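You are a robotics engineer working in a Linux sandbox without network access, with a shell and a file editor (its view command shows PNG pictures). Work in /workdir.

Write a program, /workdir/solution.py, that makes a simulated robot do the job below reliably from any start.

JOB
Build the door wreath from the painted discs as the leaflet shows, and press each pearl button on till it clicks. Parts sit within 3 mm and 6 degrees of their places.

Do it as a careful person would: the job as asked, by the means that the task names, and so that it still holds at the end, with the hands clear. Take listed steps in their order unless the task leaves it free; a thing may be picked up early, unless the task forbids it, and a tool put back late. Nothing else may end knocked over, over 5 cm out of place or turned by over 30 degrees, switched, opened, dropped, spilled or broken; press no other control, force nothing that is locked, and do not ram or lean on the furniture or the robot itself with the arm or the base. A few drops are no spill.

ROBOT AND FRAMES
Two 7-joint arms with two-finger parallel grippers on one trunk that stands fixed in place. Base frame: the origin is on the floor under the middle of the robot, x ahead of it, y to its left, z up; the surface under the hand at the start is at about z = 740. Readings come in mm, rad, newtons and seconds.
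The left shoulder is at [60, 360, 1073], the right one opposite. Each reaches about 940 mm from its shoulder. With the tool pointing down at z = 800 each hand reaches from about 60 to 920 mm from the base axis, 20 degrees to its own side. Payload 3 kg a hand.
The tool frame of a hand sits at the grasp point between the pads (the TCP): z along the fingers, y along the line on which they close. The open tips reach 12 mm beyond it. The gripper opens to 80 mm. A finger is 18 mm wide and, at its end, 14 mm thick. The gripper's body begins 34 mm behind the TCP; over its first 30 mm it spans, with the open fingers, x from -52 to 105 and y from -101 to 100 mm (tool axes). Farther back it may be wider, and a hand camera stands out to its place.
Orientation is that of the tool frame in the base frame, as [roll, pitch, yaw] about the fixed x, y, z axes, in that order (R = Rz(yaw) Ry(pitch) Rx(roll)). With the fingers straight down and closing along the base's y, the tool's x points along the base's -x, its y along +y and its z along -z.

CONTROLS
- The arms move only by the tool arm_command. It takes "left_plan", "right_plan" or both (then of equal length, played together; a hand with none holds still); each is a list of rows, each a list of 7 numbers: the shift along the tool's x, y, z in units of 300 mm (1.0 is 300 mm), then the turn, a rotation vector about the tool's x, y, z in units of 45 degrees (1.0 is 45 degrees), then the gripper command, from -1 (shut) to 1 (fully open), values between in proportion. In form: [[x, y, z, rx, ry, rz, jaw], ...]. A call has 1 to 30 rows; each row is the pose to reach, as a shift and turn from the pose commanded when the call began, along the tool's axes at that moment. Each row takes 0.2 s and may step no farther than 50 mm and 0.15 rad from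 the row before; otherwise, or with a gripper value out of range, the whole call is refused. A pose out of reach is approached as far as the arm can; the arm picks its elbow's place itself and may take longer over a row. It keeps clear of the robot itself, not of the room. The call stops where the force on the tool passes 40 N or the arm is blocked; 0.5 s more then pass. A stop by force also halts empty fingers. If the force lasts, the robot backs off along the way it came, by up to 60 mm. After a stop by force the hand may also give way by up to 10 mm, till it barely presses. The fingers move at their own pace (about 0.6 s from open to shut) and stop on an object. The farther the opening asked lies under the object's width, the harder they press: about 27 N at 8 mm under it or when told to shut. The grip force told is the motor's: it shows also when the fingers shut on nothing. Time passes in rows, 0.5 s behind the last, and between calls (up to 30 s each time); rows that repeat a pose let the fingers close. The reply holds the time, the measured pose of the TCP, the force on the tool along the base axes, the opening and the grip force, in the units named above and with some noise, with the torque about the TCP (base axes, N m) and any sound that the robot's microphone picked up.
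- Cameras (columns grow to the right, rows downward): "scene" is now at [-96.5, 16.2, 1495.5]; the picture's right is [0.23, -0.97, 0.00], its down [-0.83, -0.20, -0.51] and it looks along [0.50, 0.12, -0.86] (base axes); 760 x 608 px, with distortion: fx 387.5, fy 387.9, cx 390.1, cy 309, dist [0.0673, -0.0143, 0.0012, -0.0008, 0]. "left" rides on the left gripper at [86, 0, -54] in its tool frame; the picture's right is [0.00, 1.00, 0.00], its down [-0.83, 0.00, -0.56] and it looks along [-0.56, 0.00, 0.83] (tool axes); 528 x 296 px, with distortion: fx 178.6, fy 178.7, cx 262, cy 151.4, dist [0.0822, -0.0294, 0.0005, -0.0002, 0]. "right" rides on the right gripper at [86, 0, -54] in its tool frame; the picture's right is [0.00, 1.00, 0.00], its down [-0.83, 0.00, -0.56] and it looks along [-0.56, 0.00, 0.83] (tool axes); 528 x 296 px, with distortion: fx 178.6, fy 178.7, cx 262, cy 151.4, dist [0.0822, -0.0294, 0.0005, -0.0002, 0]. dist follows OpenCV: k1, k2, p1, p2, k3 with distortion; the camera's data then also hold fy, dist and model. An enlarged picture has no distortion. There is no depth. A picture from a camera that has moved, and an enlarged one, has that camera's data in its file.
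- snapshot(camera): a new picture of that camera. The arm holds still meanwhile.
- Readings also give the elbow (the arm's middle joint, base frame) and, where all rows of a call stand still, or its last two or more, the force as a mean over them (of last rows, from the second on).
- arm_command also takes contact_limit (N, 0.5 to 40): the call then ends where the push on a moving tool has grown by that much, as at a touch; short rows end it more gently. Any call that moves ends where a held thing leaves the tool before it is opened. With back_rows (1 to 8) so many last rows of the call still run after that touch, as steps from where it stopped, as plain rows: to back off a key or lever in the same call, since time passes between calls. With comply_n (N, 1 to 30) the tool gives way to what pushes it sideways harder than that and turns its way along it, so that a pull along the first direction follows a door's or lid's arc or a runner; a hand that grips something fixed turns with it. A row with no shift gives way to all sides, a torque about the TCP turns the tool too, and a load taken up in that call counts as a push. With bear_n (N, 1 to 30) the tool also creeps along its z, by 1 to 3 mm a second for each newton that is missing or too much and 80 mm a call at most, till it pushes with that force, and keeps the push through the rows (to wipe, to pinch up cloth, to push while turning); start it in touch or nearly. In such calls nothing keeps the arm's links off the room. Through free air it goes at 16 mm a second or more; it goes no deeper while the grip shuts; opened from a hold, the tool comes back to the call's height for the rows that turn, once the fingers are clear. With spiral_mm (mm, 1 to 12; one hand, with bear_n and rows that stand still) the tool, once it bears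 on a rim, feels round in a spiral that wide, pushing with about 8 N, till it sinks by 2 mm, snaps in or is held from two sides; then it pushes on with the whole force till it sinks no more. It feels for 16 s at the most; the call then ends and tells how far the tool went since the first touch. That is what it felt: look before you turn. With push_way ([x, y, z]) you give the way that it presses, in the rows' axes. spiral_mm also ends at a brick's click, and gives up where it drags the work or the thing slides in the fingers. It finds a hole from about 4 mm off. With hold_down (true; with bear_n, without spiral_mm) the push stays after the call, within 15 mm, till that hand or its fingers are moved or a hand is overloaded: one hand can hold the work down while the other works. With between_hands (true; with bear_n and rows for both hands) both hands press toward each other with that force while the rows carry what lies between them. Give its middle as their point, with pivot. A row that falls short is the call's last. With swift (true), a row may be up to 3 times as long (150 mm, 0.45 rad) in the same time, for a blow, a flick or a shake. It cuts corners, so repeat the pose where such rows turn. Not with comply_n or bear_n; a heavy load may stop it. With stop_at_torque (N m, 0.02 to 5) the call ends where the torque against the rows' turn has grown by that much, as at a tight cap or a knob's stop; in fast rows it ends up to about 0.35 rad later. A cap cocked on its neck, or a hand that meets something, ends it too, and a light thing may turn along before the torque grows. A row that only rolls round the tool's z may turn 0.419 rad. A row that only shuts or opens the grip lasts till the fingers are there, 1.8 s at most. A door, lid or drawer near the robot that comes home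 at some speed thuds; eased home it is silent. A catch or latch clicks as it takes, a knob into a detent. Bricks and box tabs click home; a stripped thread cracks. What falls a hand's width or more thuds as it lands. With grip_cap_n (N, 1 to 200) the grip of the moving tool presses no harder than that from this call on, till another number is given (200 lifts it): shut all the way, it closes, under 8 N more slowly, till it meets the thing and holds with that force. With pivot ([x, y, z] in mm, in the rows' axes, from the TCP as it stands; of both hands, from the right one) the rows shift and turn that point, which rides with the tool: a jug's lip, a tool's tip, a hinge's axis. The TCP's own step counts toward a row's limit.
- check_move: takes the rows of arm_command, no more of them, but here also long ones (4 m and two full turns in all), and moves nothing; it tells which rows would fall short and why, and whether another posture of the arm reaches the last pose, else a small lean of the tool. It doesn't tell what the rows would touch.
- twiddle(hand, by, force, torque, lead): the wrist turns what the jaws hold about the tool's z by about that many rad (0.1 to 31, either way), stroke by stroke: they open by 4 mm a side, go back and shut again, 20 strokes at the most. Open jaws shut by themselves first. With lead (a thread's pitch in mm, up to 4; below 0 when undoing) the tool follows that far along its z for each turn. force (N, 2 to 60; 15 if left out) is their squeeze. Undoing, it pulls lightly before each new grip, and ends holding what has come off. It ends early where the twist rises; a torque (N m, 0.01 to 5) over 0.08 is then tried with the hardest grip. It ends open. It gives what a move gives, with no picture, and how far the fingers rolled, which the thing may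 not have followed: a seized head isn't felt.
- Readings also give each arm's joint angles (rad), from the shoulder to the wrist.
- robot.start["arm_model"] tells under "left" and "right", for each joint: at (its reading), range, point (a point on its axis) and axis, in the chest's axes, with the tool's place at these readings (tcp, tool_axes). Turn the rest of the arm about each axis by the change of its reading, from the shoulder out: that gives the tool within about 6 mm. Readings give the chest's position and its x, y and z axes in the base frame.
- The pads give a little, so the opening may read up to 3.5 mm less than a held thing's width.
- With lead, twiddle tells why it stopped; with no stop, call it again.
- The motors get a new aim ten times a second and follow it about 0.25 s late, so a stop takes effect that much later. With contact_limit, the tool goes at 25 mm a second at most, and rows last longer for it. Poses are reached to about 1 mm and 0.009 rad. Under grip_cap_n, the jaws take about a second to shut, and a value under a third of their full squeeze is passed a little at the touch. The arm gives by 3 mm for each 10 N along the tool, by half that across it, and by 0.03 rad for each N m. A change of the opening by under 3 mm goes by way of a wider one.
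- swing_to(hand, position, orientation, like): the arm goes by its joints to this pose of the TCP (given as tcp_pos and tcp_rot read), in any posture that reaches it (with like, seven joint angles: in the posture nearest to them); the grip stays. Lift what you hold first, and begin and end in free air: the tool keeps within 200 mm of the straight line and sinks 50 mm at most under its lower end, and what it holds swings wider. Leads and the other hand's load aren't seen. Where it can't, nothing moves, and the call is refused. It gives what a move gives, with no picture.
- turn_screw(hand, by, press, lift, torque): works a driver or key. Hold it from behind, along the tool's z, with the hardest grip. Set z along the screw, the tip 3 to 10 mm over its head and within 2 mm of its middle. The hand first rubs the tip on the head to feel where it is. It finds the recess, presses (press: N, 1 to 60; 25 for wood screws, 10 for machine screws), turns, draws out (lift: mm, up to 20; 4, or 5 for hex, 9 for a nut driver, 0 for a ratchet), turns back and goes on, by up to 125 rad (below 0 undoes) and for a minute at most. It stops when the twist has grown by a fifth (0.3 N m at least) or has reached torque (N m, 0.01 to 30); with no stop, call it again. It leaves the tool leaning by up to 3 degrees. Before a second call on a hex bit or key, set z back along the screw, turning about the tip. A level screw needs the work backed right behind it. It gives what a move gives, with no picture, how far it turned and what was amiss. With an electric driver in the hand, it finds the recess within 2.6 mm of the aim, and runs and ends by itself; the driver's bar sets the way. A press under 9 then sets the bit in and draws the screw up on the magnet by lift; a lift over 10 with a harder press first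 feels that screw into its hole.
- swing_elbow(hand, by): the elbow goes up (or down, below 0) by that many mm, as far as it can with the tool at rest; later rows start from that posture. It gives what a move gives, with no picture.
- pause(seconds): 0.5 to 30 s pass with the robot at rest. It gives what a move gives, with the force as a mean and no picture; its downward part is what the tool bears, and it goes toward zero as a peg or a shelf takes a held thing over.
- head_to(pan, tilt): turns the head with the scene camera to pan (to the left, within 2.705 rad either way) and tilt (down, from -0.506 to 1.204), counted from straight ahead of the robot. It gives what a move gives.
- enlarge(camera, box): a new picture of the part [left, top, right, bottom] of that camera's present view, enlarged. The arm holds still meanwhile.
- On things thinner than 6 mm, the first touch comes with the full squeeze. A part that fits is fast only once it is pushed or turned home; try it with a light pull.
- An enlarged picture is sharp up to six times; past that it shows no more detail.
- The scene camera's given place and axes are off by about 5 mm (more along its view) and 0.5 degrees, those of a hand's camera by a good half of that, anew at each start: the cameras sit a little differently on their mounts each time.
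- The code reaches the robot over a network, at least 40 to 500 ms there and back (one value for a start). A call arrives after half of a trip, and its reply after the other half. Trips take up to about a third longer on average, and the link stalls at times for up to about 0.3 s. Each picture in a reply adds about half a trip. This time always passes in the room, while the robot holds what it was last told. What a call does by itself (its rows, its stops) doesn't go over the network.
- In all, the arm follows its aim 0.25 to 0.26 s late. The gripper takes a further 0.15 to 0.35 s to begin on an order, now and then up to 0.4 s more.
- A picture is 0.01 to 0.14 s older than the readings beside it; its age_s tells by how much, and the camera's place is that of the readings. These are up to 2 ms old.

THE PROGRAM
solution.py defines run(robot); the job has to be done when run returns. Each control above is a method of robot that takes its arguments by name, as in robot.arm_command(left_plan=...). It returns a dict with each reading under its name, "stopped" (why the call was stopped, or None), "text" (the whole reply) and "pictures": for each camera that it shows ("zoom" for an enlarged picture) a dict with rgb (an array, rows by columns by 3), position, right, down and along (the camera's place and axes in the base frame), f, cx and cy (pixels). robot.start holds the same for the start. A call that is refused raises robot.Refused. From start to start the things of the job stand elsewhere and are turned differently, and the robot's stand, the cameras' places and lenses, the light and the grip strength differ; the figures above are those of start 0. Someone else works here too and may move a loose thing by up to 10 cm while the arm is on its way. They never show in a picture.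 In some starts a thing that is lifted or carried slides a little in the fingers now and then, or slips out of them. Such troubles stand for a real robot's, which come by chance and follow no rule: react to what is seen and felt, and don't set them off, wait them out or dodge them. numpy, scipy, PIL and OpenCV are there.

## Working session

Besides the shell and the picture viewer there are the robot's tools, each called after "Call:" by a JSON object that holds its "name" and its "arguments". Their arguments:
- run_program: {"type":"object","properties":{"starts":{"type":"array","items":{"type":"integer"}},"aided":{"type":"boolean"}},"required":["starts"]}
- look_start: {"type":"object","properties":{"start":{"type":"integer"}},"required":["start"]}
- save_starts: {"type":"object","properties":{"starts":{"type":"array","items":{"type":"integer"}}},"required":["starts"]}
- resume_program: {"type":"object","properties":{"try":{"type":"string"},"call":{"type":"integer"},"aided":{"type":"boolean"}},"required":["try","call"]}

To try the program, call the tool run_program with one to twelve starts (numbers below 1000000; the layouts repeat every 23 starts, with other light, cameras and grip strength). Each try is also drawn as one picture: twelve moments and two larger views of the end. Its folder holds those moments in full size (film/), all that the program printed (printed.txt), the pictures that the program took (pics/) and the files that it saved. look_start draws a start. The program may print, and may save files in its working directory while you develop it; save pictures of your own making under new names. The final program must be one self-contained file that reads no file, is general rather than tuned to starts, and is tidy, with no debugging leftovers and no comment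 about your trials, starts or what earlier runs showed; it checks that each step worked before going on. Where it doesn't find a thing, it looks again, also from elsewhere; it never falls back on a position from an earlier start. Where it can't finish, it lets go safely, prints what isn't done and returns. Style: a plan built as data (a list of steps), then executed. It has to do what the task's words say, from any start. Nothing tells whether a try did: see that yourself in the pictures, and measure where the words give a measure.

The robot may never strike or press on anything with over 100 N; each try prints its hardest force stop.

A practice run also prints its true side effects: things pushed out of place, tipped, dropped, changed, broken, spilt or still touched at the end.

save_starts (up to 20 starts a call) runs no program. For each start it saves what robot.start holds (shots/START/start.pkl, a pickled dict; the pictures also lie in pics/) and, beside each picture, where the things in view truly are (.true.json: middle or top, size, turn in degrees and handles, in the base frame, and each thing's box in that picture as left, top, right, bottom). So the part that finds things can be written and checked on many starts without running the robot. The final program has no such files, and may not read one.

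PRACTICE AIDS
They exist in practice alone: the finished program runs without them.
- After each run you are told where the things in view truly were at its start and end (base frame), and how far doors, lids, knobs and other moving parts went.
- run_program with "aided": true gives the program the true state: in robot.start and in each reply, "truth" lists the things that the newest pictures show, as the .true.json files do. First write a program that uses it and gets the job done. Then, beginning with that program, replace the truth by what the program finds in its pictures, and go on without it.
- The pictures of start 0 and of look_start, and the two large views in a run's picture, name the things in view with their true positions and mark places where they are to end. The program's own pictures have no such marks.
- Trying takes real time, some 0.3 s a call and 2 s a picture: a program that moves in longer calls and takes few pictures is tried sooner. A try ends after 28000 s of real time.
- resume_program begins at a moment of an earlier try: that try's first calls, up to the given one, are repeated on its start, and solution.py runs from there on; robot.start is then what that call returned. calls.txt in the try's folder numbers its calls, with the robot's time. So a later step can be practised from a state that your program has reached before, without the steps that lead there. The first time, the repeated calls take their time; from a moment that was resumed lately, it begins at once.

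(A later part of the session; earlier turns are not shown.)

```bash
cd /workdir; cat src/a_geometry.py src/b_shapes.py
```

```text
"""Build the door wreath with a two-armed robot.

Lengths are in mm, angles in degrees, and a pose is a 4 x 4 matrix in the robot's base frame.
PLAN lists the leaflet's steps; Builder carries them out and checks each one.
"""
from dataclasses import dataclass, field
from itertools import accumulate, product

import cv2
import numpy as np
from numpy.linalg import inv, norm
from scipy.optimize import linear_sum_assignment
from scipy.spatial.transform import Rotation

# ------------------------------------------------------------------------------------ poses

X, Y, Z = np.eye(3)


class Setback(Exception):
    """An action did not work out; the step may be tried again."""


def shift(offsets):
    """Poses that translate by the offsets."""
    offsets = np.asarray(offsets, float)
    poses = np.tile(np.eye(4), offsets.shape[:-1] + (1, 1))
    poses[..., :3, 3] = offsets
    return poses


def turn(axis, degrees):
    """Poses that rotate about the axis; the axis' length scales the angle."""
    vectors = np.radians(degrees)[..., None] * axis
    poses = shift(np.zeros_like(vectors))
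    matrices = Rotation.from_rotvec(vectors.reshape(-1, 3)).as_matrix()
    poses[..., :3, :3] = matrices.reshape(vectors.shape + (3,))
    return poses


def spot(poses):
    """The origins of poses."""
    return poses[..., :3, 3]


def placed(poses, points):
    """Points given in the frames of the poses, in the outer frame."""
    return points @ np.swapaxes(poses[..., :3, :3], -1, -2) + spot(poses)[..., None, :]


def unit(vectors):
    return vectors / (norm(vectors, axis=-1, keepdims=True) + 1e-9)


def dot(a, b):
    return (a * b).sum(-1)


def angle_between(a, b):
    return np.degrees(np.arccos(np.clip(dot(unit(a), unit(b)), -1, 1)))


def tilt(poses):
    """How far the z axes of poses are from pointing up."""
    return angle_between(poses[..., :3, 2], Z)


def heading(vectors):
    return np.degrees(np.arctan2(vectors[..., 1], vectors[..., 0]))


def polar(radius, degrees, height=0.0):
    angle = np.radians(degrees)
    return np.stack(np.broadcast_arrays(radius * np.cos(angle), radius * np.sin(angle), height), -1)


def rotation_vector(poses):
    """The turns of poses as rotation vectors, in radians."""
    return Rotation.from_matrix(poses[..., :3, :3]).as_rotvec()


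def grid(xs, ys, z=0.0):
    return np.array(list(product(xs, ys, [z])), float)


def fingers_down(yaw=0.0, pitch=0.0):
    """Tool poses that point down; a positive pitch raises the camera's side."""
    return turn(Z, yaw) @ turn(Y, 180.0 + np.asarray(pitch))


# ----------------------------------------------------------------------------------- shapes


def circle(radius, height, centre=(0, 0), start=0, end=360):
    return polar(radius, np.linspace(start, end, 73), height) + [*centre, 0]


def rectangle(x0, x1, y0, y1, height):
    return np.array([(x0, y0, height), (x1, y0, height), (x1, y1, height), (x0, y1, height),
                     (x0, y0, height)], float)


def mirrored(*lines):
    return [np.asarray(line) * [1, side, 1] for line in lines for side in (1, -1)]


def flat(height, *corners):
    return np.array([(x, y, height) for x, y in corners])


def turned(*profile, centre=(0, 0)):
    """The vertices of a convex turned solid, from its (radius, height) profile."""
    return np.vstack([circle(radius, height, centre)[:-1:2] for radius, height in profile])


def along(line, spacing):
    """Evenly spaced points on a polyline, and its direction at each."""
    legs = np.diff(line, axis=0)
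    run = np.r_[0, np.cumsum(norm(legs, axis=1))]
    count = max(int(run[-1] / spacing), 6)
    marks = (np.arange(count) + 0.5) * run[-1] / count
    leg = np.searchsorted(run, marks) - 1
    directions = unit(legs[leg])
    return line[leg] + directions * (marks - run[leg])[:, None], directions


class Shape:
    """The edges that a rigid thing shows.

    They are the silhouettes of its convex solids and the lines on its upper and under faces.
    Covers are upright cylinders (x, y, radius, bottom, top) that hide what lies behind them.
    """

    def __init__(self, spacing, solids=(), upper=(), under=(), covers=()):
        self.spacing, self.solids, self.upper, self.under = spacing, solids, upper, under
        self.covers = np.reshape(covers, (-1, 5))
        self.lines = [[along(line, spacing) for line in lines] for lines in (upper, under)]

    def edges(self, view, pose):
        """Points on the edges that the view shows, and the edges' normals in its picture."""
        eye = placed(inv(pose), view.eye[None])[0]
        pieces = [(np.zeros((0, 3)), np.zeros((0, 3)))]
        for solid in self.solids:
            pixels = view.project(placed(pose, solid)).astype(np.float32)
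            hull = cv2.convexHull(pixels, returnPoints=False)[:, 0]
            pieces.append(along(solid[np.r_[hull, hull[0]]], self.spacing))
        for lines, facing in zip(self.lines, (1, -1)):
            pieces += [line for line in lines if facing * unit(eye - line[0][0])[2] > 0.12]
        points, directions = (np.vstack(column) for column in zip(*pieces))
        shown = ~self.covered(points, eye)
        points, directions = placed(pose, points[shown]), directions[shown] @ pose[:3, :3].T
        tangents = unit(view.project(points + 0.1 * directions) - view.project(points))
        shown = view.shows(points)
        return points[shown], tangents[shown, ::-1] * [1, -1]

    def covered(self, points, eye):
        rays = (eye - points)[:, None]
        centres = self.covers[:, :2] - points[:, None, :2]
        rise = np.maximum(rays[..., 2], 1e-6)
        enter = np.maximum(self.covers[:, 3] - points[:, None, 2], 0.3) / rise
        leave = (self.covers[:, 4] - points[:, None, 2]) / rise
        nearest = dot(centres, rays[..., :2]) / (dot(rays[..., :2], rays[..., :2]) + 1e-9)
        miss = norm(np.clip(nearest, enter, leave)[..., None] * rays[..., :2] - centres, axis=-1)
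        return ((leave > enter) & (miss < self.covers[:, 2] - 0.3)).any(1)


@dataclass(eq=False)
class Kind:
    """A kind of loose part. Its origin is the middle of its underside."""
    name: str
    count: int
    shape: Shape
    radius: float  # of the round body that the fingers hold
    height: float
    span: float = 0.0  # radius of the plate or wings round the body
    deck: float = 0.0  # their thickness
    crown: float = 0.0  # height of the body's rounded top
    reversible: bool = False
    keyed: bool = False  # fits its post only when turned right
    clicks: bool = False
    rights_itself: float = 0.0  # the tilt from which it falls back on its underside

    @property
    def extent(self):
        return max(self.span, self.radius)

    def lowest(self, poses):
        """The height of the part's lowest point in each pose."""
        return placed(poses, np.vstack([*self.shape.solids, circle(0.9 * self.span, 0)]))[..., 2].min(-1)


BORE = 4.54


def spacer(name, height, rights_itself):
    shape = Shape(1.2, [turned((10.9, 0), (10.9, height))],
                  upper=[circle(10.9, height), circle(BORE, height)],
                  under=[circle(10.9, 0), circle(BORE, 0)])
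    return Kind(name, 3, shape, 10.9, height, reversible=True, rights_itself=rights_itself)


def disc(colour):
    shape = Shape(2.5, [turned((13.4, 1.2), (13.4, 14))], covers=[(0, 0, 13.4, 0, 14)],
                  upper=[circle(13.4, 14), circle(BORE, 14), circle(60, 1.0)])
    return Kind(colour + " disc", 1, shape, 13.4, 14, span=60, deck=1.2, rights_itself=30)


def ornament(name, span, *lines):
    knob = turned((10.45, 4.5), (10.45, 16.3), (10, 17.3), (9, 17.7))
    shape = Shape(1.8, [knob], upper=mirrored(*lines), covers=[(0, 0, 10.45, 0, 17.5)])
    return Kind(name, 1, shape, 10.45, 17.7, span=span, deck=4.5, crown=1.4, keyed=True,
                rights_itself=30)


SHORT = spacer("short spacer", 12, rights_itself=40)
TALL = spacer("tall spacer", 28, rights_itself=24)
DISCS = RED, PINK, VIOLET, WHITE, BLUE, YELLOW = [
    disc(colour) for colour in ("red", "pink", "violet", "white", "blue", "yellow")]
PEARL = Kind("pearl button", 6,
             Shape(1.0, [turned((9, 0), (9, 12), (7.7, 14.6), (4, 15.7), (0.5, 16))],
                   under=[circle(9, 0), circle(4.3, 0)]),
             9, 16, crown=4, clicks=True, rights_itself=32)
BOW = ornament(
    "bow", 45,
    flat(4, (7.8, 10.9), (15.1, 24.4), (17.9, 32.1), (18.3, 38.2), (14.1, 41.7), (7.7, 43.9),
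         (0.1, 43.9), (-5.9, 42.2), (-9, 36.2), (-9.9, 28.9), (-5.6, 11.8)),
    flat(3, (-7.8, 10.6), (-26.3, 27), (-29.1, 26.9), (-31, 21.8), (-34, 17.3), (-32.4, 14.3),
         (-11.1, 5.6)))
BUTTERFLY = ornament(
    "butterfly", 45,
    flat(4.2, (10.1, 9), (17.2, 14.5), (26, 23), (27.6, 29.7), (27.5, 35.4), (21, 36.6),
         (14, 35.8), (2.6, 26.7), (0.9, 19), (0.3, 12)),
    flat(3.9, (-0.3, 12), (-1.2, 22.2), (-11.5, 27.1), (-21.5, 20.4), (-18, 10.7), (-8.9, 7.7)),
    circle(4, 4.5, (16.9, 26)), circle(2.2, 4.5, (8.9, 19)), circle(3, 4.2, (-12.1, 18)))
KINDS = [SHORT, TALL, *DISCS, PEARL, BOW, BUTTERFLY]


# The fixtures' origins are on the table. The ring's x axis points at its hanger.
TABLE_HEIGHT = 740.0
RING_TOP, RING_INNER, RING_OUTER = 13.8, 71.2, 125.0
HANGER = (134.2, 0)
BOARD_TOP, BOARD_HALF = 9.2, (167.3, 131.5)
BOARD_PINS = [(103, 65), (0, -65), (-103, 65), (118, -65),
              *[(x, y + step) for x, y in ((0, 68), (-114.5, -67)) for step in (-44, 0, 44)]]
TABLE_FRONT, TABLE_HALF = -200.0, 600.0
TABLE = Shape(12, upper=[flat(0, (TABLE_FRONT, 400), (TABLE_FRONT, -TABLE_HALF), (300, -TABLE_HALF))])
LEAFLET_AHEAD, LEAFLET_HALF, LEAFLET_TOP, LEAFLET_SLOPE = 191.0, 210.0, 265.5, 1.732
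LEAFLET = Shape(8, upper=[frame[:, [0, 1, 0]] / [LEAFLET_SLOPE, 1, 1] for frame in (
    rectangle(5.7, LEAFLET_TOP, -LEAFLET_HALF, LEAFLET_HALF, 0), rectangle(12.7, 238.7, -201, 201, 0))])
BOARD_PLACES = [(8, 315, 0), (8, -315, 0)]
BOARD = Shape(8, upper=[rectangle(-BOARD_HALF[0], BOARD_HALF[0], -BOARD_HALF[1], BOARD_HALF[1],
                                  BOARD_TOP)])


@dataclass(frozen=True)
class Peg:
    """A round peg or a square-tipped post on the ring."""
    bearing: float
    top: float
    square: bool = False

    @property
    def offset(self):
        return polar(138 if self.square else 98, self.bearing)

    def solids(self, level):
        """Its solids above the level."""
        centre, top = self.offset[:2], self.top
        if not self.square:
            return [turned((4, level), (4, top - 1.8), (2.7, top), centre=centre)]
        tip = [rectangle(-half, half, -half, half, z)[:4] + self.offset
               for half, z in ((4, POST_SHOULDER), (4, top - 1.7), (2.8, top))]
        return [np.vstack(tip), turned((7, RING_TOP), (7, POST_SHOULDER), centre=centre)]


POST_SHOULDER = 50.2
SHORT_PEGS = RED_PEG, PINK_PEG, VIOLET_PEG = [Peg(bearing, 47.5) for bearing in (150, 30, -90)]
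TALL_PEGS = WHITE_PEG, BLUE_PEG, YELLOW_PEG = [Peg(bearing, 63.5) for bearing in (-150, 90, -30)]
POSTS = BUTTERFLY_POST, BOW_POST = [Peg(bearing, 61.6, square=True) for bearing in (-60, 180)]
PEGS = SHORT_PEGS + TALL_PEGS + POSTS
```

```bash
cd /workdir; cat src/c_vision.py src/d_world.py
```

```text
# ----------------------------------------------------------------------------------- vision

FIXED, FREE = 0.01, 30.0
ON_TABLE = (FREE, FREE, FIXED, FIXED, FIXED, FREE)  # slack along and about x, y and z
LOOSE = (FREE, FREE, 1.0, 15, 15, FREE)


def gradients(image):
    smooth = cv2.GaussianBlur(image, (0, 0), 0.9)
    return [cv2.Sobel(smooth, cv2.CV_32F, *order, scale=1 / 8) for order in ((1, 0), (0, 1))]


def edge_strength(gx, gy, normals):
    """How much more the colour changes along the normals than across them."""
    nx, ny = normals[..., :1], normals[..., 1:]
    return np.maximum(norm(gx * nx + gy * ny, axis=-1) - 0.7 * norm(gy * nx - gx * ny, axis=-1), 0)


def sample(image, pixels):
    return cv2.remap(image, pixels.astype(np.float32), None, cv2.INTER_LINEAR,
                     borderMode=cv2.BORDER_REPLICATE)


def camera_pose(picture):
    """The camera's pose as the robot gives it: x to the right, y down and z along the view."""
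    left, _, right = np.linalg.svd(np.column_stack([picture[key] for key in ("right", "down", "along")]))
    pose = shift(picture["position"])
    pose[:3, :3] = left @ right
    return pose


class View:
    """An enlarged picture, and the camera that took it."""

    def __init__(self, picture, source):
        self.rgb = picture["rgb"].astype(np.float32)
        self.focal, self.centre = picture["f"], np.array([picture["cx"], picture["cy"]])
        self.size = np.array(self.rgb.shape[1::-1])
        self.given = camera_pose(picture)
        self.source, self.tool, self.opening = source, source.pose, source.opening
        self.gradients = gradients(self.rgb)
        self.edge_maps = {}

    @property
    def camera(self):
        return self.given @ self.source.mount

    @property
    def eye(self):
        return spot(self.camera)

    def local(self, points):
        camera = self.camera
        return (points - spot(camera)) @ camera[:3, :3]

    def project(self, points):
        local = self.local(points)
        return local[..., :2] / np.maximum(local[..., 2:], 1) * self.focal + self.centre

    def pixel_size(self, points):
        return self.local(points)[..., 2] / self.focal

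    def shows(self, points):
        """Which points are in the picture and not behind a finger."""
        pixels = self.project(points)
        shown = ((pixels > 2) & (pixels < self.size - 3)).all(-1)
        if self.tool is not None:
            eye = placed(inv(self.tool), self.eye[None])[0]
            rays = (points - self.eye) @ self.tool[:3, :3] + 1e-9
            for box, side in product(FINGER_BOXES, (1, -1)):
                corners = (box + Y * self.opening / 2) * [1, side, 1]
                a, b = (corners[0] - eye) / rays, (corners[1] - eye) / rays
                enter, leave = np.minimum(a, b).max(-1), np.maximum(a, b).min(-1)
                shown &= (enter > leave) | (enter > 1)
        return shown

    def colours(self, points):
        return sample(self.rgb, self.project(points)[None])[0]

    def nearest_edges(self, points, normals, reach):
        """For each point, the distance along its normal to the best edge in reach, and its weight."""
        size = self.pixel_size(points)
        pixels = max(reach / size.mean(), 1.6)
        steps = np.linspace(-pixels, pixels, 2 * int(min(pixels * 1.4 + 1, 30)) + 1)
        probes = self.project(points)[:, None] + steps[:, None] * normals[:, None]
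        strength = edge_strength(*[sample(g, probes) for g in self.gradients], normals[:, None])
        before, here, after = strength[:, :-2], strength[:, 1:-1], strength[:, 2:]
        peaks = here * ((here >= before) & (here > after))
        best = np.arange(len(points)), (peaks * np.exp(-(steps[1:-1] / pixels) ** 2)).argmax(1)
        bend = np.minimum(before[best] - 2 * here[best] + after[best], -1e-6)
        nudge = np.clip((before[best] - after[best]) / bend / 2, -1, 1) * (steps[1] - steps[0])
        return (steps[1:-1][best[1]] + nudge) * size, peaks[best] / (peaks[best] + 2.5)

    def edge_map(self, zoom):
        """Closeness to an edge of each of eight directions, in the picture shrunk by the zoom."""
        if zoom not in self.edge_maps:
            gx, gy = gradients(cv2.resize(self.rgb, None, fx=zoom, fy=zoom, interpolation=cv2.INTER_AREA))
            maps = []
            for normal in polar(1, np.arange(8) * 22.5)[:, :2].astype(np.float32):
                strength = edge_strength(gx, gy, normal)
                strength = np.maximum(strength - cv2.GaussianBlur(strength, (0, 0), 2.5), 0)
                closeness = cv2.dilate(strength / (strength + 3), np.ones((3, 3)))
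                maps.append(cv2.GaussianBlur(closeness, (0, 0), 0.8))
            self.edge_maps[zoom] = np.array(maps)
        return self.edge_maps[zoom]

    def match(self, shape, pose, offsets, zoom):
        """How well the shape's edges fall on the picture's, for each offset from the pose."""
        points, normals = shape.edges(self, pose)
        stride = len(points) // 80 + 1
        points, normals = points[::stride], normals[::stride]
        maps = self.edge_map(zoom)
        pixels = ((self.project(points + offsets[:, None]) + 0.5) * zoom).astype(int)
        columns, rows = np.clip(pixels, 0, np.array(maps.shape[:0:-1]) - 1).transpose(2, 0, 1)
        directions = np.round(heading(normals) / 22.5).astype(int) % 8
        return maps[directions, rows, columns].sum(1) / (len(points) + 4)


def agreement(shape, pose, views, tolerance=0.3):
    """The share, from 0 to 1, of the shape's edges that the views bear out."""
    total, count = 0.0, 4
    for view in views:
        points, normals = shape.edges(view, pose)
        if len(points):
            slack = max(tolerance, 0.8 * view.pixel_size(points).mean())
            gaps, weights = view.nearest_edges(points, normals, 2.5 * slack)
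            total, count = total + weights @ np.exp(-0.5 * (gaps / slack) ** 2), count + len(points)
    return total / count


def refine(shape, pose, views, reaches, slack, axes=np.eye(3), calibrate=None):
    """The pose moved until the shape's edges lie on those of the views.

    Slack is how far the pose may be off along and about the axes. With calibrate, that camera's
    mount is adjusted too.
    """
    scale = np.array([1, 1, 1, *np.radians([1, 1, 1])] * 2)
    stiffness = np.diag(1 / np.r_[slack, [5, 5, 5, 0.6, 0.6, 0.6]] ** 2)
    middle = shape.solids[0].mean(0) if len(shape.solids) == 1 else np.zeros(3)
    moved = np.zeros(12)
    for reach in reaches:
        pivot = placed(pose, middle[None])[0]
        rows = [np.zeros((0, 14))]
        for view in views:
            points, normals = shape.edges(view, pose)
            if len(points):
                local = view.local(points)
                pull = np.c_[normals, -dot(normals, local[:, :2]) / local[:, 2]]
                outer = pull @ view.camera[:3, :3].T
                mount = -np.c_[pull, np.cross(local, pull)] * (calibrate is not None)
                rows.append(np.c_[outer @ axes, np.cross(points - pivot, outer) @ axes, mount,
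                                  np.transpose(view.nearest_edges(points, normals, reach))])
        rows = np.vstack(rows)
        jacobian, gaps, step = rows[:, :12] * scale, rows[:, 12], np.zeros(12)
        for _ in range(5):
            weights = 4 * rows[:, 13] / (1 + ((gaps - jacobian @ step) * 2.5 / reach) ** 2) ** 2
            weighted = jacobian.T * weights
            step = np.linalg.solve(weighted @ jacobian + stiffness, weighted @ gaps - stiffness @ moved)
        moved += step
        pose = shift(pivot + axes @ step[:3]) @ turn(axes @ step[3:6], 1) @ shift(-pivot) @ pose
        if calibrate:
            calibrate.mount = calibrate.mount @ shift(step[6:9]) @ turn(step[9:], 1)
    return pose


def locate(shape, views, guesses, radius, step, slack, axes=np.eye(3), keep=4):
    """The best-fitting pose and its agreement, searched round the guesses along two of the axes."""
    marks = np.arange(-(radius // step), radius // step + 1) * step
    offsets = grid(marks, marks) @ axes.T
    zooms = [min(1, round(2 * view.pixel_size(spot(guesses[0])) / step, 2)) for view in views]
    scores = np.array([sum(view.match(shape, guess, offsets, zoom) for view, zoom in zip(views, zooms))
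                       for guess in guesses])
    reaches = [max(step * factor, 0.6) for factor in (2.5, 2, 1.5, 1, 0.7, 0.5)]
    poses = [refine(shape, shift(offsets[scores[k].argmax()]) @ guesses[k], views, reaches, slack, axes)
             for k in np.argsort(-scores.max(1))[:keep]]
    fits = [agreement(shape, pose, views, 0.3 * step) for pose in poses]
    return poses[np.argmax(fits)], max(fits)


class Camera:
    """A camera that may sit a little off its given place; the mount is that difference."""
    pose = opening = None  # of the gripper that it rides on

    def __init__(self, robot, name):
        picture = robot.start["pictures"][name]
        self.robot, self.name = robot, name
        self.frame = np.array(picture["rgb"].shape[1::-1])
        self.focal, self.centre = picture["f"], np.array([picture["cx"], picture["cy"]])
        self.distortion = picture["dist"][:2]
        self.placement = camera_pose(picture)
        self.mount = np.eye(4)
        self.cast = np.zeros(2)

    def enlarge(self, corner, size):
        box = np.round(np.r_[corner, corner + size]).astype(int).tolist()
        return View(self.robot.enlarge(camera=self.name, box=box)["pictures"]["zoom"], self)

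    def photograph(self, point, span):
        """An enlarged picture that covers the span round the point."""
        local = placed(inv(self.placement @ self.mount), point[None])[0]
        ray = local[:2] / local[2]
        bulge = 1 + np.dot(self.distortion, min(ray @ ray, 2) ** np.array([1, 2]))
        share = np.clip(self.focal * span * norm(local) / local[2] ** 2 / self.frame[1], 1 / 6, 1)
        size = self.frame * share
        return self.enlarge(np.clip(self.centre + self.focal * bulge * ray - size / 2, 0, self.frame - size), size)


class Head(Camera):
    """The scene camera."""

    def __init__(self, robot):
        super().__init__(robot, "scene")

    def face(self, point):
        """Turn toward the point and take a whole picture."""
        sight = point - spot(self.placement)
        dip = np.arctan2(-sight[2], norm(sight[:2]))
        self.robot.head_to(pan=float(np.radians(heading(sight))), tilt=float(np.clip(dip, 0, 1.2)))
        view = self.enlarge(np.zeros(2), self.frame)
        self.placement = view.given
        return view


# ------------------------------------------------------------------------------------ world


def prism(centre, top, half=(0, 0), radius=0.0, yaw=0.0, slope=(0, 0)):
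    """An obstacle: a rounded rectangle, raised from below to a top that may slope."""
    return np.array([*centre[:2], top, *half, radius, yaw, *slope], float)


def block(pose, centre, top, half=(0, 0), radius=0.0, slope=(0, 0)):
    """A prism given in the frame of an upright pose."""
    x, y, z = placed(pose, np.array([[*centre[:2], top]], float))[0]
    return prism((x, y), z, half, radius, heading(pose[:3, 0]), slope)


def prism_gaps(solid, points):
    """How far points lie beside a prism, and how far above it."""
    x, y, top, half_x, half_y, radius, yaw, slope_x, slope_y = solid
    cos, sin = polar(1, yaw)[:2]
    dx, dy = points[..., 0] - x, points[..., 1] - y
    u, v = dx * cos + dy * sin, dy * cos - dx * sin
    out_u, out_v = abs(u) - half_x, abs(v) - half_y
    beside = (np.hypot(np.maximum(out_u, 0), np.maximum(out_v, 0))
              + np.minimum(np.maximum(out_u, out_v), 0) - radius)
    above = (points[..., 2] - top - slope_x * u - slope_y * v) / norm([1, slope_x, slope_y])
    return beside, above


def distance(solids, points, limit):
    """The distance from each point to the nearest prism, up to the limit; negative inside one."""
    points, shape = points.reshape(-1, 3), points.shape[:-1]
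    nearest = np.full(len(points), float(limit))
    low, high = points.min(0, initial=np.inf), points.max(0, initial=-np.inf)
    for solid in solids:
        extent = norm(solid[3:5]) + solid[5]
        ceiling = solid[2] + extent * norm(solid[7:]) + limit
        if low[2] > ceiling or norm(solid[:2] - np.clip(solid[:2], low[:2], high[:2])) > extent + limit:
            continue
        near = np.flatnonzero((points[:, 2] < ceiling) & (abs(points[:, 1] - solid[1]) < extent + limit))
        beside, above = prism_gaps(solid, points[near])
        gaps = np.hypot(np.maximum(beside, 0), np.maximum(above, 0)) + np.minimum(np.maximum(beside, above), 0)
        nearest[near] = np.minimum(nearest[near], gaps)
    return nearest.reshape(shape)


@dataclass(eq=False)
class Part:
    kind: Kind
    pose: np.ndarray
    fit: float = 0.0

    @property
    def middle(self):
        return spot(self.pose) + self.pose[:3, 2] * self.kind.height / 2

    def prisms(self):
        kind, axis = self.kind, self.pose[:3, 2]
        lean, level = norm(axis[:2]), abs(axis[2])
        top = self.middle[2] + level * kind.height / 2 + lean * kind.radius
        solids = [prism(self.middle, top, (lean * kind.height / 2, (1 - level) * kind.radius),
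                        level * kind.radius, heading(axis))]
        if kind.span:
            slope = -axis[:2] * np.sign(axis[2]) / max(level, 0.3)
            solids.append(prism(spot(self.pose), self.pose[2, 3] + kind.deck, radius=kind.span, slope=slope))
        return solids


class Wreath:
    """The ring and the parts stacked on its pegs."""

    def __init__(self, pose):
        self.pose = pose
        self.stacks = {peg: [] for peg in PEGS}

    def level(self, peg, layers=None):
        """The height of the face that bears the next part, or the part after so many layers."""
        base = POST_SHOULDER if peg.square else RING_TOP
        return base + sum(kind.height for kind in self.stacks[peg][:layers])

    def seat(self, peg, layers=None):
        return self.pose @ shift(peg.offset + Z * self.level(peg, layers))

    def tip(self, peg):
        return placed(self.pose, (peg.offset + Z * peg.top)[None])[0]

    def mounted(self):
        """Each mounted part's kind and its offset from the ring's origin."""
        return [(kind, peg.offset + Z * self.level(peg, layer))
                for peg, stack in self.stacks.items() for layer, kind in enumerate(stack)]

    def covers(self):
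        covers = [(*peg.offset[:2], 4, 0, peg.top) for peg in PEGS]
        covers += [(*peg.offset[:2], 7, 0, POST_SHOULDER) for peg in POSTS]
        for kind, (x, y, z) in self.mounted():
            covers += [(x, y, kind.radius, z, z + kind.height - 3 * kind.clicks),
                       (x, y, kind.span, z, z + 1)]
        return np.array(covers)

    def peg_shape(self, peg):
        return Shape(0.6, peg.solids(self.level(peg)), covers=self.covers())

    def shape(self):
        solids = [solid for peg in PEGS for solid in peg.solids(min(self.level(peg), peg.top - 2))]
        lines = [circle(RING_INNER, RING_TOP), circle(7, RING_TOP, HANGER),
                 circle(18, RING_TOP, HANGER, -105, 105),
                 *[circle(RING_OUTER, RING_TOP, (0, 0), *arc) for arc in ((8, 176), (184, 296), (304, 352))],
                 *[circle(14, RING_TOP, post.offset[:2], post.bearing - 120, post.bearing + 120) for post in POSTS]]
        for kind, offset in self.mounted():
            solids += [solid + offset for solid in kind.shape.solids]
            lines += [line + offset for line in kind.shape.upper]
        return Shape(4, solids, lines, covers=self.covers())

    def prisms(self):
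        width = (RING_OUTER - RING_INNER) / 2
        solids = [block(self.pose, centre, RING_TOP, radius=width + 0.5)
                  for centre in polar(RING_INNER + width, np.arange(0, 360, 10))]
        solids.append(block(self.pose, HANGER, RING_TOP, radius=18))
        solids += [block(self.pose, post.offset, RING_TOP, radius=14) for post in POSTS]
        solids += [block(self.pose, peg.offset, peg.top, radius=7 if peg.square else 4.5) for peg in PEGS]
        return solids + [solid for kind, offset in self.mounted()
                         for solid in Part(kind, self.pose @ shift(offset)).prisms()]


class World:
    """What is known about the bench and the things on it."""

    def __init__(self):
        self.table = self.leaflet = None
        self.boards = []
        self.wreath = Wreath(None)
        self.parts = []
        self.doubt = 20.0  # how far the fixtures may be from where they were seen

    def loose(self, kind):
        return [part for part in self.parts if part.kind is kind]

    def missing(self, kind):
        """How many parts of the kind are neither mounted nor known to lie somewhere."""
        return kind.count - len(self.loose(kind)) - sum(stack.count(kind) for stack in self.wreath.stacks.values())

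    def on_table(self, points, margin=0.0):
        x, y, _ = placed(inv(self.table), points).T
        return (x > TABLE_FRONT + margin) & (abs(y) < TABLE_HALF - margin)

    def floors(self):
        """The flat things on which a part can stand."""
        return [block(self.table, (0, 0), 0, (3000, 3000)),
                *[block(board, (0, 0), BOARD_TOP, BOARD_HALF) for board in self.boards]]

    def pins(self):
        return [block(board, (x, side * y), BOARD_TOP + 8, radius=4)
                for board, side in zip(self.boards, (1, -1)) for x, y in BOARD_PINS]

    def surroundings(self):
        """The wall, the things on the next bench, the leaflet and the robot's shoulders."""
        depth = LEAFLET_TOP / LEAFLET_SLOPE / 2
        return [block(self.table, (0, TABLE_HALF + 305), 2000, (2000, 300), self.doubt),
                block(self.table, (300, -TABLE_HALF - 350), 100, (350, 300)),
                block(self.table, (400, -TABLE_HALF - 600), 300, (350, 300)),
                block(self.leaflet, (depth, 0), LEAFLET_TOP / 2 + 2 * self.doubt, (depth, LEAFLET_HALF),
                      self.doubt, (LEAFLET_SLOPE, 0)),
                block(self.leaflet, (2 * depth + 20, 0), LEAFLET_TOP + self.doubt, (25, LEAFLET_HALF), self.doubt),
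                prism((60, 360), 1150, radius=100), prism((60, -360), 1150, radius=100)]

    def things(self, but=None):
        """The wreath and the loose parts, but for one."""
        return self.wreath.prisms() + [solid for part in self.parts if part is not but for solid in part.prisms()]

    def obstacles(self, but=None):
        return self.surroundings() + self.pins() + self.things(but)

    def solids(self, but=None):
        return self.floors() + self.obstacles(but)

    def levels(self, point, but=None):
        """The heights of the surfaces on which a part near the point may rest."""
        levels = []
        surfaces = self.floors() + [solid for solid in self.things(but) if solid[5] > 20]
        for solid in sorted(surfaces, key=lambda solid: -solid[2]):
            beside = prism_gaps(solid, point)[0]
            if beside < 14 and not any(abs(solid[2] - level) < 2 for level in levels):
                levels.append(solid[2])
            if beside < -20:
                break
        return levels

    def hidden(self, point, eye, solids):
        """Whether one of the solids covers the point, as seen from the eye."""
        heights = TABLE_HEIGHT + np.r_[BOARD_TOP + 0.7, np.arange(13, 76, 3), np.arange(80, 270, 10)]
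        line = point + np.outer((heights - point[2]) / (eye - point)[2], eye - point)
        return distance(solids, line[heights < eye[2]], 5).min() < 0.5
```

```bash
cd /workdir; cat src/e_hands.py src/f_finding.py
```

```text
# ------------------------------------------------------------------------------------ hands

CAMERA = np.array([86.0, 0, -54])
FINGERTIP = 12.3
FINGER_BOXES = np.array([[(-10, 0.3, -11), (10, 15, 12)], [(-12, 6, -40), (12, 27, -9)]])
FINGER_BALLS = np.array([*product((-8, 0, 8), (1, 7, 13), [FINGERTIP - 1], [1]),
                         *product((-7, 7), (2, 12), (4, -5), [2.5]), (0, 13, -16, 10), (0, 17, -28, 11)])
BODY_BALLS = np.array([*product((-17, 17), np.linspace(-93, 93, 15), [-44.5], [12]),
                       *product([0], np.linspace(-84, 84, 11), [-54.5], [22]),
                       *product([0], np.linspace(-72, 72, 5), [-88], [36]),
                       *product([-48], (-13, 0, 13), (-50, -66, -82), [7]),
                       (91, 0, -68, 23), (60, 0, -84, 12), (0, 62, -135, 40), (0, -78, -120, 22),
                       *product([0], [0], (-135, -175, -215, -255), [50])])
UPPER_ARM, FOREARM, WRIST_OFFSET, TOOL_LENGTH = 326.6, 392.8, 88.0, 207.0
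RESTS = np.array([(330, 130, 20), (360, 65, 20), (380, 0, 20)])  # ahead of, outside and over the shoulder
SAFE_HEIGHT = TABLE_HEIGHT + 95  # the hands cross the table no lower than this


def hand_balls(opening):
    """Balls (x, y, z, radius) in the tool frame that together cover the gripper."""
    finger = FINGER_BALLS + [0, opening / 2, 0, 0]
    return np.vstack([finger, finger * [1, -1, 1, 1], BODY_BALLS])


def lowest_point(tools, opening):
    balls = hand_balls(opening)
    return (placed(tools, balls[:, :3])[..., 2] - balls[:, 3]).min(-1)


class Arm:
    """The joints of one arm."""

    def __init__(self, start, name):
        model = start["arm_model"][name]
        self.zero, self.ranges = np.array(model["at"]), np.array(model["range"])
        self.points, self.axes = np.add(model["point"], start["chest position"]), unit(np.array(model["axis"]))
        self.tool = shift(np.add(model["tcp"], start["chest position"]))
        self.tool[:3, :3] = np.transpose(model["tool_axes"])

    def chain(self, joints):
        """The tool pose, and the Jacobian in metres and radians."""
        links = shift(self.points) @ turn(self.axes, np.degrees(joints - self.zero)) @ shift(-self.points)
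        links = np.array(list(accumulate(links, np.matmul)))
        points, axes = placed(links, self.points[:, None])[:, 0], dot(links[:, :3, :3], self.axes[:, None])
        tool = links[-1] @ self.tool
        return tool, np.c_[np.cross(axes, spot(tool) - points) / 1000, axes].T

    def toward(self, joints, goal, shares=(0.35, 0.5, 1)):
        """The joints after the least motion that takes the tool to a pose nearby, as the robot moves."""
        for share in shares:
            tool, jacobian = self.chain(joints)
            error = np.r_[(spot(goal) - spot(tool)) / 1000, rotation_vector(goal @ inv(tool))]
            joints = joints + share * jacobian.T @ np.linalg.solve(jacobian @ jacobian.T + 1e-5 * np.eye(6), error)
        return joints

    def eased(self, joints):
        """The joints a step nearer to elbow up, wrist unrolled and off the limits; the tool stays."""
        tool, jacobian = self.chain(joints)
        idle = np.linalg.svd(jacobian)[2][-1]
        rolls = np.array([0, 0, 1.5, 0, 1, 0, 0])
        excess = joints - np.clip(joints, *(self.ranges + [0.2, -0.2]).T)
        slope, bend = idle @ (rolls * joints + 20 * excess), idle ** 2 @ (rolls + 20 * (excess != 0))
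        return self.toward(joints - idle * np.clip(slope / (bend + 0.1), -0.25, 0.25), tool, [1])

    def can_follow(self, joints, poses):
        """Whether the arm gets through the poses within its limits and without flipping its wrist."""
        least, most = min(self.leeway(joints) - 0.02, 0.03), max(abs(joints[4]) + 0.1, 1.4)
        for pose in poses:
            joints = self.eased(self.toward(joints, pose))
            if self.leeway(joints) < least or abs(joints[4]) > most:
                return False
        return True

    def leeway(self, joints):
        """How far the joints are from the nearest limit."""
        return min((joints - self.ranges[:, 0]).min(), (self.ranges[:, 1] - joints).min())


class Hand(Camera):
    """One arm with its gripper and camera."""

    def __init__(self, robot, name, world):
        super().__init__(robot, name)
        self.world = world
        self.arm = Arm(robot.start, name)
        self.shoulder, self.twist_range = self.arm.points[0], np.degrees(self.arm.ranges[6])
        self.lens = inv(self.tool_pose(robot.start)) @ self.placement
        self.read(robot.start)
        self.jaw = self.opening  # the opening that is asked for
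        self.held = None  # the part in the fingers, with its pose in the tool frame
        self.mishaps = []  # tool poses at which something went wrong

    def tool_pose(self, reply):
        pose = shift(reply[self.name + "_tcp_pos"])
        pose[:3, :3] = Rotation.from_euler("xyz", reply[self.name + "_tcp_rot"]).as_matrix()
        return pose

    def read(self, reply):
        self.pose = self.tool_pose(reply)
        self.placement = self.pose @ self.lens
        self.opening = reply[self.name + "_gripper_width"]
        self.joints = np.array(reply[self.name + "_joint angles"])
        return reply

    def posture(self, tools):
        """With the elbow up: the wrists, elbows and last joint angles, and how far within reach."""
        fingers = tools[..., :3, 2]
        bend = spot(tools) - TOOL_LENGTH * fingers
        forearm = away = unit((bend - self.shoulder) * [1, 1, 0])
        for _ in range(4):
            outward = forearm + 0.6 * away
            outward = unit(outward - dot(outward, fingers)[..., None] * fingers)
            wrist = bend - WRIST_OFFSET * outward
            reach = norm(wrist - self.shoulder, axis=-1, keepdims=True)
            ahead = (wrist - self.shoulder) / reach
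            side = unit(np.cross(Z, ahead))
            run = np.minimum((reach ** 2 + UPPER_ARM ** 2 - FOREARM ** 2) / (2 * reach), UPPER_ARM)
            elbow = self.shoulder + run * ahead + np.sqrt(abs(UPPER_ARM ** 2 - run ** 2)) * np.cross(ahead, side)
            forearm = unit(wrist - elbow)
            forearm = unit(forearm + 0.215 * np.cross(side, forearm))
        middle = self.twist_range.mean()
        twist = np.degrees(np.arctan2(-dot(outward, tools[..., :3, 1]), -dot(outward, tools[..., :3, 0])))
        twist = (twist - middle + 180) % 360 - 180 + middle
        sideways = unit(np.cross(fingers, away))
        flexion = dot(forearm, np.cross(sideways, fingers)) - 0.3 * abs(dot(forearm, sideways))
        spare = np.min([(708 - reach[..., 0]) / 40, (reach[..., 0] - 240) / 60, (flexion + 0.05) / 0.4,
                        (np.ptp(self.twist_range) / 2 - 8 - abs(twist - middle)) / 20], axis=0)
        return wrist, elbow, twist, spare

    def reaches(self, tools):
        return self.posture(tools)[3] > 0

    def clearance(self, tools, solids, opening=None, loaded=False):
        """How far hand and arm stay from the solids at each tool pose, up to 15 mm."""
        balls = [hand_balls(self.opening if opening is None else opening)]
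        if loaded and self.held:
            kind = self.held.kind
            rim = placed(self.held.pose, polar(kind.span, np.arange(0, 360, 15)))
            balls += [np.c_[rim, np.full(len(rim), 4)], [[*self.held.middle, np.hypot(kind.radius, kind.height / 2)]]]
        balls = np.vstack(balls)
        wrist, elbow = self.posture(tools)[:2]
        arm = np.stack([wrist + (elbow - wrist) * share for share in (0, 0.25, 0.5, 0.75, 1)], -2)
        gaps = distance(solids, np.concatenate([placed(tools, balls[:, :3]), arm], -2), 95)
        return np.minimum((gaps - np.r_[balls[:, 3], [80] * 5]).min(-1), 15)

    def coordinates(self, tools):
        """Tool poses as position, yaw and lean; the yaw keeps within the wrist's range."""
        fingers = tools[..., :3, 2]
        lean = unit(np.cross(-Z, fingers)) * angle_between(-Z, fingers)[..., None]
        yaw = heading(-(turn(lean, -1) @ tools)[..., :3, 0])
        expected = heading(spot(tools) - self.shoulder) + self.posture(tools)[2]
        yaw = yaw + 360 * np.round((expected - yaw) / 360)
        return np.concatenate([spot(tools), yaw[..., None], lean[..., :2]], -1)

    def effort(self, tools, start=None):
        """Roughly the seconds that it takes to get to each pose, and more for an awkward one."""
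        change = self.coordinates(tools) - self.coordinates(self.pose if start is None else start)
        cost = np.maximum(norm(change[..., :3], axis=-1) / 200, norm(change[..., 3:], axis=-1) / 37)
        for mishap in self.mishaps:
            near = norm(spot(tools) - spot(mishap), axis=-1) < 40
            cost += near * np.maximum(60 - np.degrees(norm(rotation_vector(inv(mishap) @ tools), axis=-1)), 0) / 6
        return cost + 2 * np.maximum(1 - self.posture(tools)[3], 0)

    @staticmethod
    def interpolate(keys, step, degrees=7.5):
        """Tool poses along straight legs between coordinates, without the first."""
        rows = []
        for start, end in zip(keys, keys[1:]):
            count = int(np.ceil(max(norm((end - start)[:3]) / step, norm((end - start)[3:]) / degrees)))
            rows += list(np.linspace(start, end, count + 1)[1:])
        rows = np.array(rows or keys[-1:])
        return shift(rows[:, :3]) @ turn(rows[:, 4:] @ np.eye(2, 3), 1) @ fingers_down(rows[:, 3])

    def route(self, goal):
        """Poses that lead to the goal: up, across as low as is safe, and down. None if there are none."""
        start, end = self.coordinates(self.pose), self.coordinates(goal)
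        solids = self.world.solids()
        hubs = placed(self.world.table, grid((-120, 0, 100), np.arange(-450, 451, 150)))
        hubs = hubs[np.argsort(norm((hubs - start[:3])[:, :2], axis=1) + norm((hubs - end[:3])[:, :2], axis=1))]
        hubs = [None, end, start, *hubs[:10]]
        lowest = max(min(start[2], end[2]), SAFE_HEIGHT)
        heights = [lowest] + [h for h in TABLE_HEIGHT + np.array([120, 160, 230, 330]) if h > lowest + 5]
        options = [(hub, height) for hub in hubs for height in heights]
        ranks = [rank * 25 + height for rank in range(len(hubs)) for height in heights]
        for hub, height in (options[k] for k in np.argsort(ranks, kind="stable")):
            up, over = start.copy(), end.copy()
            up[2], over[2] = max(up[2], height), max(over[2], height)
            across = [up, over]
            if hub is not None:
                across[1:1] = [np.r_[hub[:2], max(up[2], over[2]), key[3], 0, 0] for key in (up, over)]
            path = np.concatenate([self.interpolate([up], 1), self.interpolate(across, 12, 5)])
            spare = self.posture(path)[3]
            if spare.min() < min(0, spare[0] - 0.1):
                continue
            gaps = self.clearance(path, solids, loaded=True)
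            if gaps.min() > min(12, gaps[0] - 0.5, gaps[-1] - 0.5) and (gaps[5:-5] > 5).all():
                path = self.interpolate([start, *across, end], 30 if self.held else 45)
                if self.arm.can_follow(self.joints, path):
                    return path
        return None

    def follow(self, poses, **options):
        """Move through the poses, 0.2 s each; the reply of the last call."""
        for first in range(0, len(poses), 20):
            steps = inv(self.pose) @ poses[first:first + 20]
            rows = np.c_[spot(steps) / 300, rotation_vector(steps) / (np.pi / 4),
                         np.full(len(steps), np.clip(self.jaw / 40 - 1, -1, 1))]
            reply = self.read(self.robot.arm_command(**{self.name + "_plan": rows.tolist()}, **options))
            if reply["stopped"]:
                break
        return reply

    def glide(self, goal, step=30, **options):
        """Move straight to a pose nearby."""
        return self.follow(self.interpolate([self.coordinates(self.pose), self.coordinates(goal)], step), **options)

    def travel(self, goals):
        """Go round the obstacles to the first of the goals that has a way to it."""
        for goal in goals:
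            path = self.route(goal)
            if path is not None:
                return self.traverse(path)
        raise Setback(f"the {self.name} hand found no way")

    def traverse(self, path):
        """Follow a route, halting high up to mend the posture where the arm would drift out of it."""
        arm, goal = self.arm, path[-1]
        while len(path):
            drifting = planned = self.joints
            for count, pose in enumerate(path, 1):
                drifting, planned = arm.toward(drifting, pose), arm.eased(arm.toward(planned, pose))
                drift = norm(drifting - planned)
                strays = drift > 1 or (drift > 0.15 and arm.leeway(drifting) < min(0.12, arm.leeway(planned)))
                if strays and pose[2, 3] > SAFE_HEIGHT - 1:
                    break
            stopped = self.follow(path[:count])["stopped"]
            if stopped or norm(spot(self.pose) - spot(pose)) > 4:
                self.mishaps.append(goal)
                raise Setback(f"the {self.name} hand did not arrive: {stopped or 'the arm fell short'}")
            if strays and pose[2, 3] > SAFE_HEIGHT - 1:
                self.swing(planned)
            path = path[count:]

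    def swing(self, joints):
        """Change to another posture with the same tool pose, in steps so that the tool hardly sags."""
        position, angles = spot(self.pose), Rotation.from_matrix(self.pose[:3, :3]).as_euler("xyz")
        for like in np.linspace(self.joints, joints, int(norm(joints - self.joints) / 0.65) + 2)[1:]:
            self.read(self.robot.swing_to(hand=self.name, position=position.tolist(),
                                          orientation=angles.tolist(), like=like.tolist()))

    def settle(self, goal):
        """Move straight to a pose nearby, and trim off what is left."""
        for _ in range(4):
            if self.glide(goal)["stopped"]:
                raise Setback(f"the {self.name} hand was stopped")
            if norm(spot(self.pose) - spot(goal)) < 0.3:
                break

    def touch(self, goal, newtons):
        """Move slowly toward a pose until something resists; how far is left to go, and the reply."""
        way = unit(spot(goal) - spot(self.pose))
        reply = self.glide(goal, step=3, contact_limit=newtons)
        return dot(spot(goal) - spot(self.pose), way), reply

    def set_jaw(self, opening):
        self.jaw = opening
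        self.follow(np.array([self.pose]))

    def rise(self, height, step=10):
        if self.glide(shift(Z * height) @ self.pose, step)["stopped"]:
            raise Setback(f"the {self.name} hand was stopped on its way up")

    def release(self, height=35):
        """Open just enough to let go, and draw the fingers up."""
        self.held = None
        self.set_jaw(min(self.opening + 11, 80))
        self.rise(height)

    def withdraw(self):
        """Go up and back to before the shoulder, while nothing is known of the bench."""
        start, end = self.coordinates(self.pose), self.coordinates(shift(self.shoulder + RESTS[-1]) @ fingers_down())
        self.follow(self.interpolate([start, np.r_[start[:2], max(start[2], end[2]), start[3:]], end], 45))

    def park(self):
        """Go to rest, high and out of the other hand's way."""
        rests = shift(self.shoulder + RESTS * [1, np.sign(self.shoulder[1]), 1]) @ fingers_down()
        rests = rests[self.clearance(rests, self.world.solids()) > 10]
        if not (norm(spot(rests[:1]) - spot(self.pose), axis=1) < 10).any():
            self.travel(rests)

    def vantages(self, point, distance_wanted, slant, aim=(34, 0), unlike=(), but=None):
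        """Tool poses from which the camera sees the point, best first.

        Slant is the wanted angle of the line of sight from the vertical; aim is that line's angle
        from the fingers and to the side. Lines near those in unlike are avoided.
        """
        yaw = self.coordinates(self.pose)[3]
        yaws, pitches, ranges = np.array(list(product(
            yaw + np.arange(0, 360, 15), (-20, -10, 0, 10, 20, 30), (1, 1.3, 1.7)))).T
        tools = fingers_down(yaws, pitches)
        sights = placed(tools, spot(turn(Y, -aim[0]) @ turn(X, aim[1]) @ shift(Z))[None])[:, 0]
        eyes = point - sights * (ranges * distance_wanted)[:, None]
        tools = shift(eyes) @ tools @ shift(-CAMERA)
        spare = self.posture(tools)[3]
        cost = self.effort(tools) + abs(angle_between(sights, -Z) - slant) / 8 + 8 * (ranges - 1)
        for eye in unlike:
            cost += np.maximum(45 - angle_between(eye - point, -sights), 0) / 5
        order = [k for k in np.argsort(cost) if spare[k] > 0 and tools[k, 2, 3] > TABLE_HEIGHT + 65]
        if not order:
            return tools[:0]
        tools, eyes, cost = tools[order], eyes[order], cost[order]
        lines = point + (eyes - point)[:, None] * np.geomspace(0.1, 0.9, 14)[:, None]
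        cost += np.maximum(10 - distance(self.world.obstacles(but), lines, 10).min(1), 0) / 2
        order = np.argsort(cost)
        return tools[order][self.clearance(tools[order], self.world.solids(), loaded=True) > 10]

    def look(self, point, span, distance_wanted=140, slant=35, **options):
        """Move the camera to where it sees the point well, and take a picture."""
        self.travel(self.vantages(point, distance_wanted, slant, **options)[:12])
        return self.photograph(point, span)

    def calibrate(self, part):
        """Find how the camera really sits on the hand, from looks at a disc from all sides."""
        shape, slack = part.kind.shape, (FREE, FREE, FREE, 5, 5, FREE)
        views, seen, pose = [], [], part.pose
        for distance_wanted, slant, aim in ((220, 5, (30, 0)), (140, 35, (34, 0)), (150, 52, (34, 0)),
                                            (190, 35, (10, 28)), (190, 35, (10, -28)), (140, 25, (34, 0))):
            views.append(self.look(spot(pose), 140 if views else 210, distance_wanted, slant, aim=aim,
                                   unlike=[view.eye for view in views], but=part))
            found, fit = locate(shape, views[-1:], [pose], 16 if seen else 40, 2, slack)
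            if fit < 0.5:
                raise Setback(f"the {self.name} camera lost sight of the {part.kind.name}")
            seen.append(spot(found))
            pose = found if len(seen) == 1 else pose
        system = np.vstack([np.c_[np.eye(3), -view.camera[:3, :3]] for view in views] + [np.eye(3, 6, 3) / 5])
        solution = np.linalg.lstsq(system, np.r_[np.ravel(seen), 0, 0, 0], rcond=None)[0]
        self.mount = self.mount @ shift(solution[3:])
        pose = shift(solution[:3] - spot(pose)) @ pose
        pose = refine(shape, pose, views, (3, 3, 2, 2, 1.5, 1, 1, 0.7), slack, calibrate=self)
        if min(agreement(shape, pose, [view], 0.4) for view in views) < 0.5:
            self.mount = np.eye(4)
            raise Setback(f"the {self.name} camera's looks at the {part.kind.name} disagree")
        part.pose = pose


# ---------------------------------------------------------------------------------- finding


def resting_poses(kind, point, eye, levels):
    """The ways in which a part, seen from the eye at the point, may rest on surfaces at the levels."""
    if kind.span:
        leans = [(0, 0)] + [(14 if kind.keyed else 7, bearing) for bearing in range(0, 360, 60)]
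    else:
        leans = [(0, 0)] + [(lean, bearing) for lean in (20, 40, 65, 90, 115, 140)[:4 if kind.reversible else 6]
                            for bearing in range(0, 180 if lean == 90 and kind.reversible else 360,
                                                 12 if lean == 90 else 30)]
        leans += [] if kind.reversible else [(180, 0)]
    leans, bearings, yaws = np.array([(*lean, yaw) for lean in leans
                                      for yaw in (range(0, 360, 12) if kind.keyed else [0])]).T
    turns = turn(polar(1, bearings + 90), leans) @ turn(Z, yaws) @ shift(-Z * kind.height / 2)
    sight = (eye - point) / (eye - point)[2]
    return np.concatenate([shift(point + np.outer(level - kind.lowest(turns) - point[2], sight)) @ turns
                           for level in levels])


def hues(rgb):
    """Redness and blueness: the logarithms of red and of blue over green."""
    return np.log((rgb[..., 0] + 8) / (rgb[..., 1] + 8)), np.log((rgb[..., 2] + 8) / (rgb[..., 1] + 8))


PETAL_HUES = {RED: (0.78, -0.15), PINK: (0.25, 0.07), VIOLET: (0.21, 0.34),
              WHITE: (-0.02, -0.06), BLUE: (-0.3, 0.18), YELLOW: (0.07, -0.45)}


def coloured(kind, red, blue):
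    """Whether hues suit the paint of a small part."""
    return {SHORT: (red > 0.12) & (red < 0.55) & (blue < -0.08) & (blue > -0.5),
            TALL: (red < -0.18) & (blue < -0.12),
            PEARL: (abs(red) < 0.2) & (blue > -0.35) & (blue < 0.12),
            BOW: (red > 0.55) & (blue > -0.2) & (blue < 0.25),
            BUTTERFLY: (red > 0.25) & (blue < -0.55)}[kind]


class Overhead:
    """A view redrawn as seen from straight above, on a grid of cells just over the table."""

    def __init__(self, view, centre, half, cell, slant=55):
        self.cell = cell
        xs, ys = (np.arange(-h, h, cell) + c for c, h in zip(centre, half))
        self.points = np.stack(np.broadcast_arrays(xs[:, None], ys, TABLE_HEIGHT + 13), -1)
        self.rgb = sample(cv2.GaussianBlur(view.rgb, (0, 0), 0.6), view.project(self.points))
        self.seen = view.shows(self.points) & (angle_between(view.eye - self.points, Z) < slant)
        self.red, self.blue = hues(self.rgb)
        grey = self.seen & (abs(self.red) < 0.2) & (abs(self.blue) < 0.2) & (self.rgb[..., 1] > 70)
        if grey.any():
            view.source.cast = np.array([np.median(self.red[grey]) + 0.03, np.median(self.blue[grey])])
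        self.red, self.blue = self.red - view.source.cast[0], self.blue - view.source.cast[1]
        self.light = np.log(self.rgb.max(-1) + 8)

    def mean(self, image, inner, outer):
        """The image's mean over a ring round each cell."""
        marks = np.arange(-(outer // self.cell), outer // self.cell + 1) * self.cell
        radii = np.hypot(marks[:, None], marks)
        ring = ((radii >= inner) & (radii <= outer)).astype(np.float32)
        return cv2.filter2D(image.astype(np.float32), -1, ring / ring.sum())

    def peaks(self, response, least, apart):
        """The strongest places of a response, with their strengths."""
        response = np.where(self.seen, response, 0).astype(np.float32)
        found = []
        while response.max() > least and len(found) < 12:
            cell = np.unravel_index(response.argmax(), response.shape)
            found.append((self.points[cell], response[cell]))
            cv2.circle(response, (int(cell[1]), int(cell[0])), int(apart / self.cell), 0, -1)
        return found

    def rings(self):
        green = coloured(TALL, self.red, self.blue) & self.seen
        return self.peaks(self.mean(green, RING_INNER + 5, RING_OUTER - 5) - self.mean(green, 0, RING_INNER - 15)
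                          - self.mean(green, RING_OUTER + 10, RING_OUTER + 25), 0.3, 200)

    def discs(self):
        """Places that have a disc's black rim round them."""
        rim = self.mean(self.light, 53, 59)
        return self.peaks(np.minimum(self.mean(self.light, 20, 45), self.mean(self.light, 63, 70)) - rim, 0.3, 70)

    def blobs(self, kind):
        """Places with a patch of the kind's colour and size."""
        if kind is PEARL:
            pale = np.log(self.rgb[..., 2] + 8)
            soft, step = self.mean(pale, 0, 3), 13 / self.cell
            around = [np.roll(soft, np.round(offset[:2]).astype(int), (0, 1))
                      for offset in polar(step, np.arange(0, 360, 30))]
            rise = self.mean(pale, 0, 5) - np.sort(around, axis=0)[-3]
            return self.peaks(rise * (self.mean(coloured(kind, self.red, self.blue), 0, 5) > 0.6), 0.04, 15)
        paint = coloured(kind, self.red, self.blue) & self.seen
        if kind.span:
            return self.peaks(self.mean(paint, 0, 38) - self.mean(paint, 48, 56), 0.06, 70)
        if kind is SHORT:
            paint &= self.light < self.mean(self.light, 16, 35) - 0.15
        return self.peaks(self.mean(paint, 0, 11) - 0.7 * self.mean(paint, 22, 28), 0.3, 20)
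```

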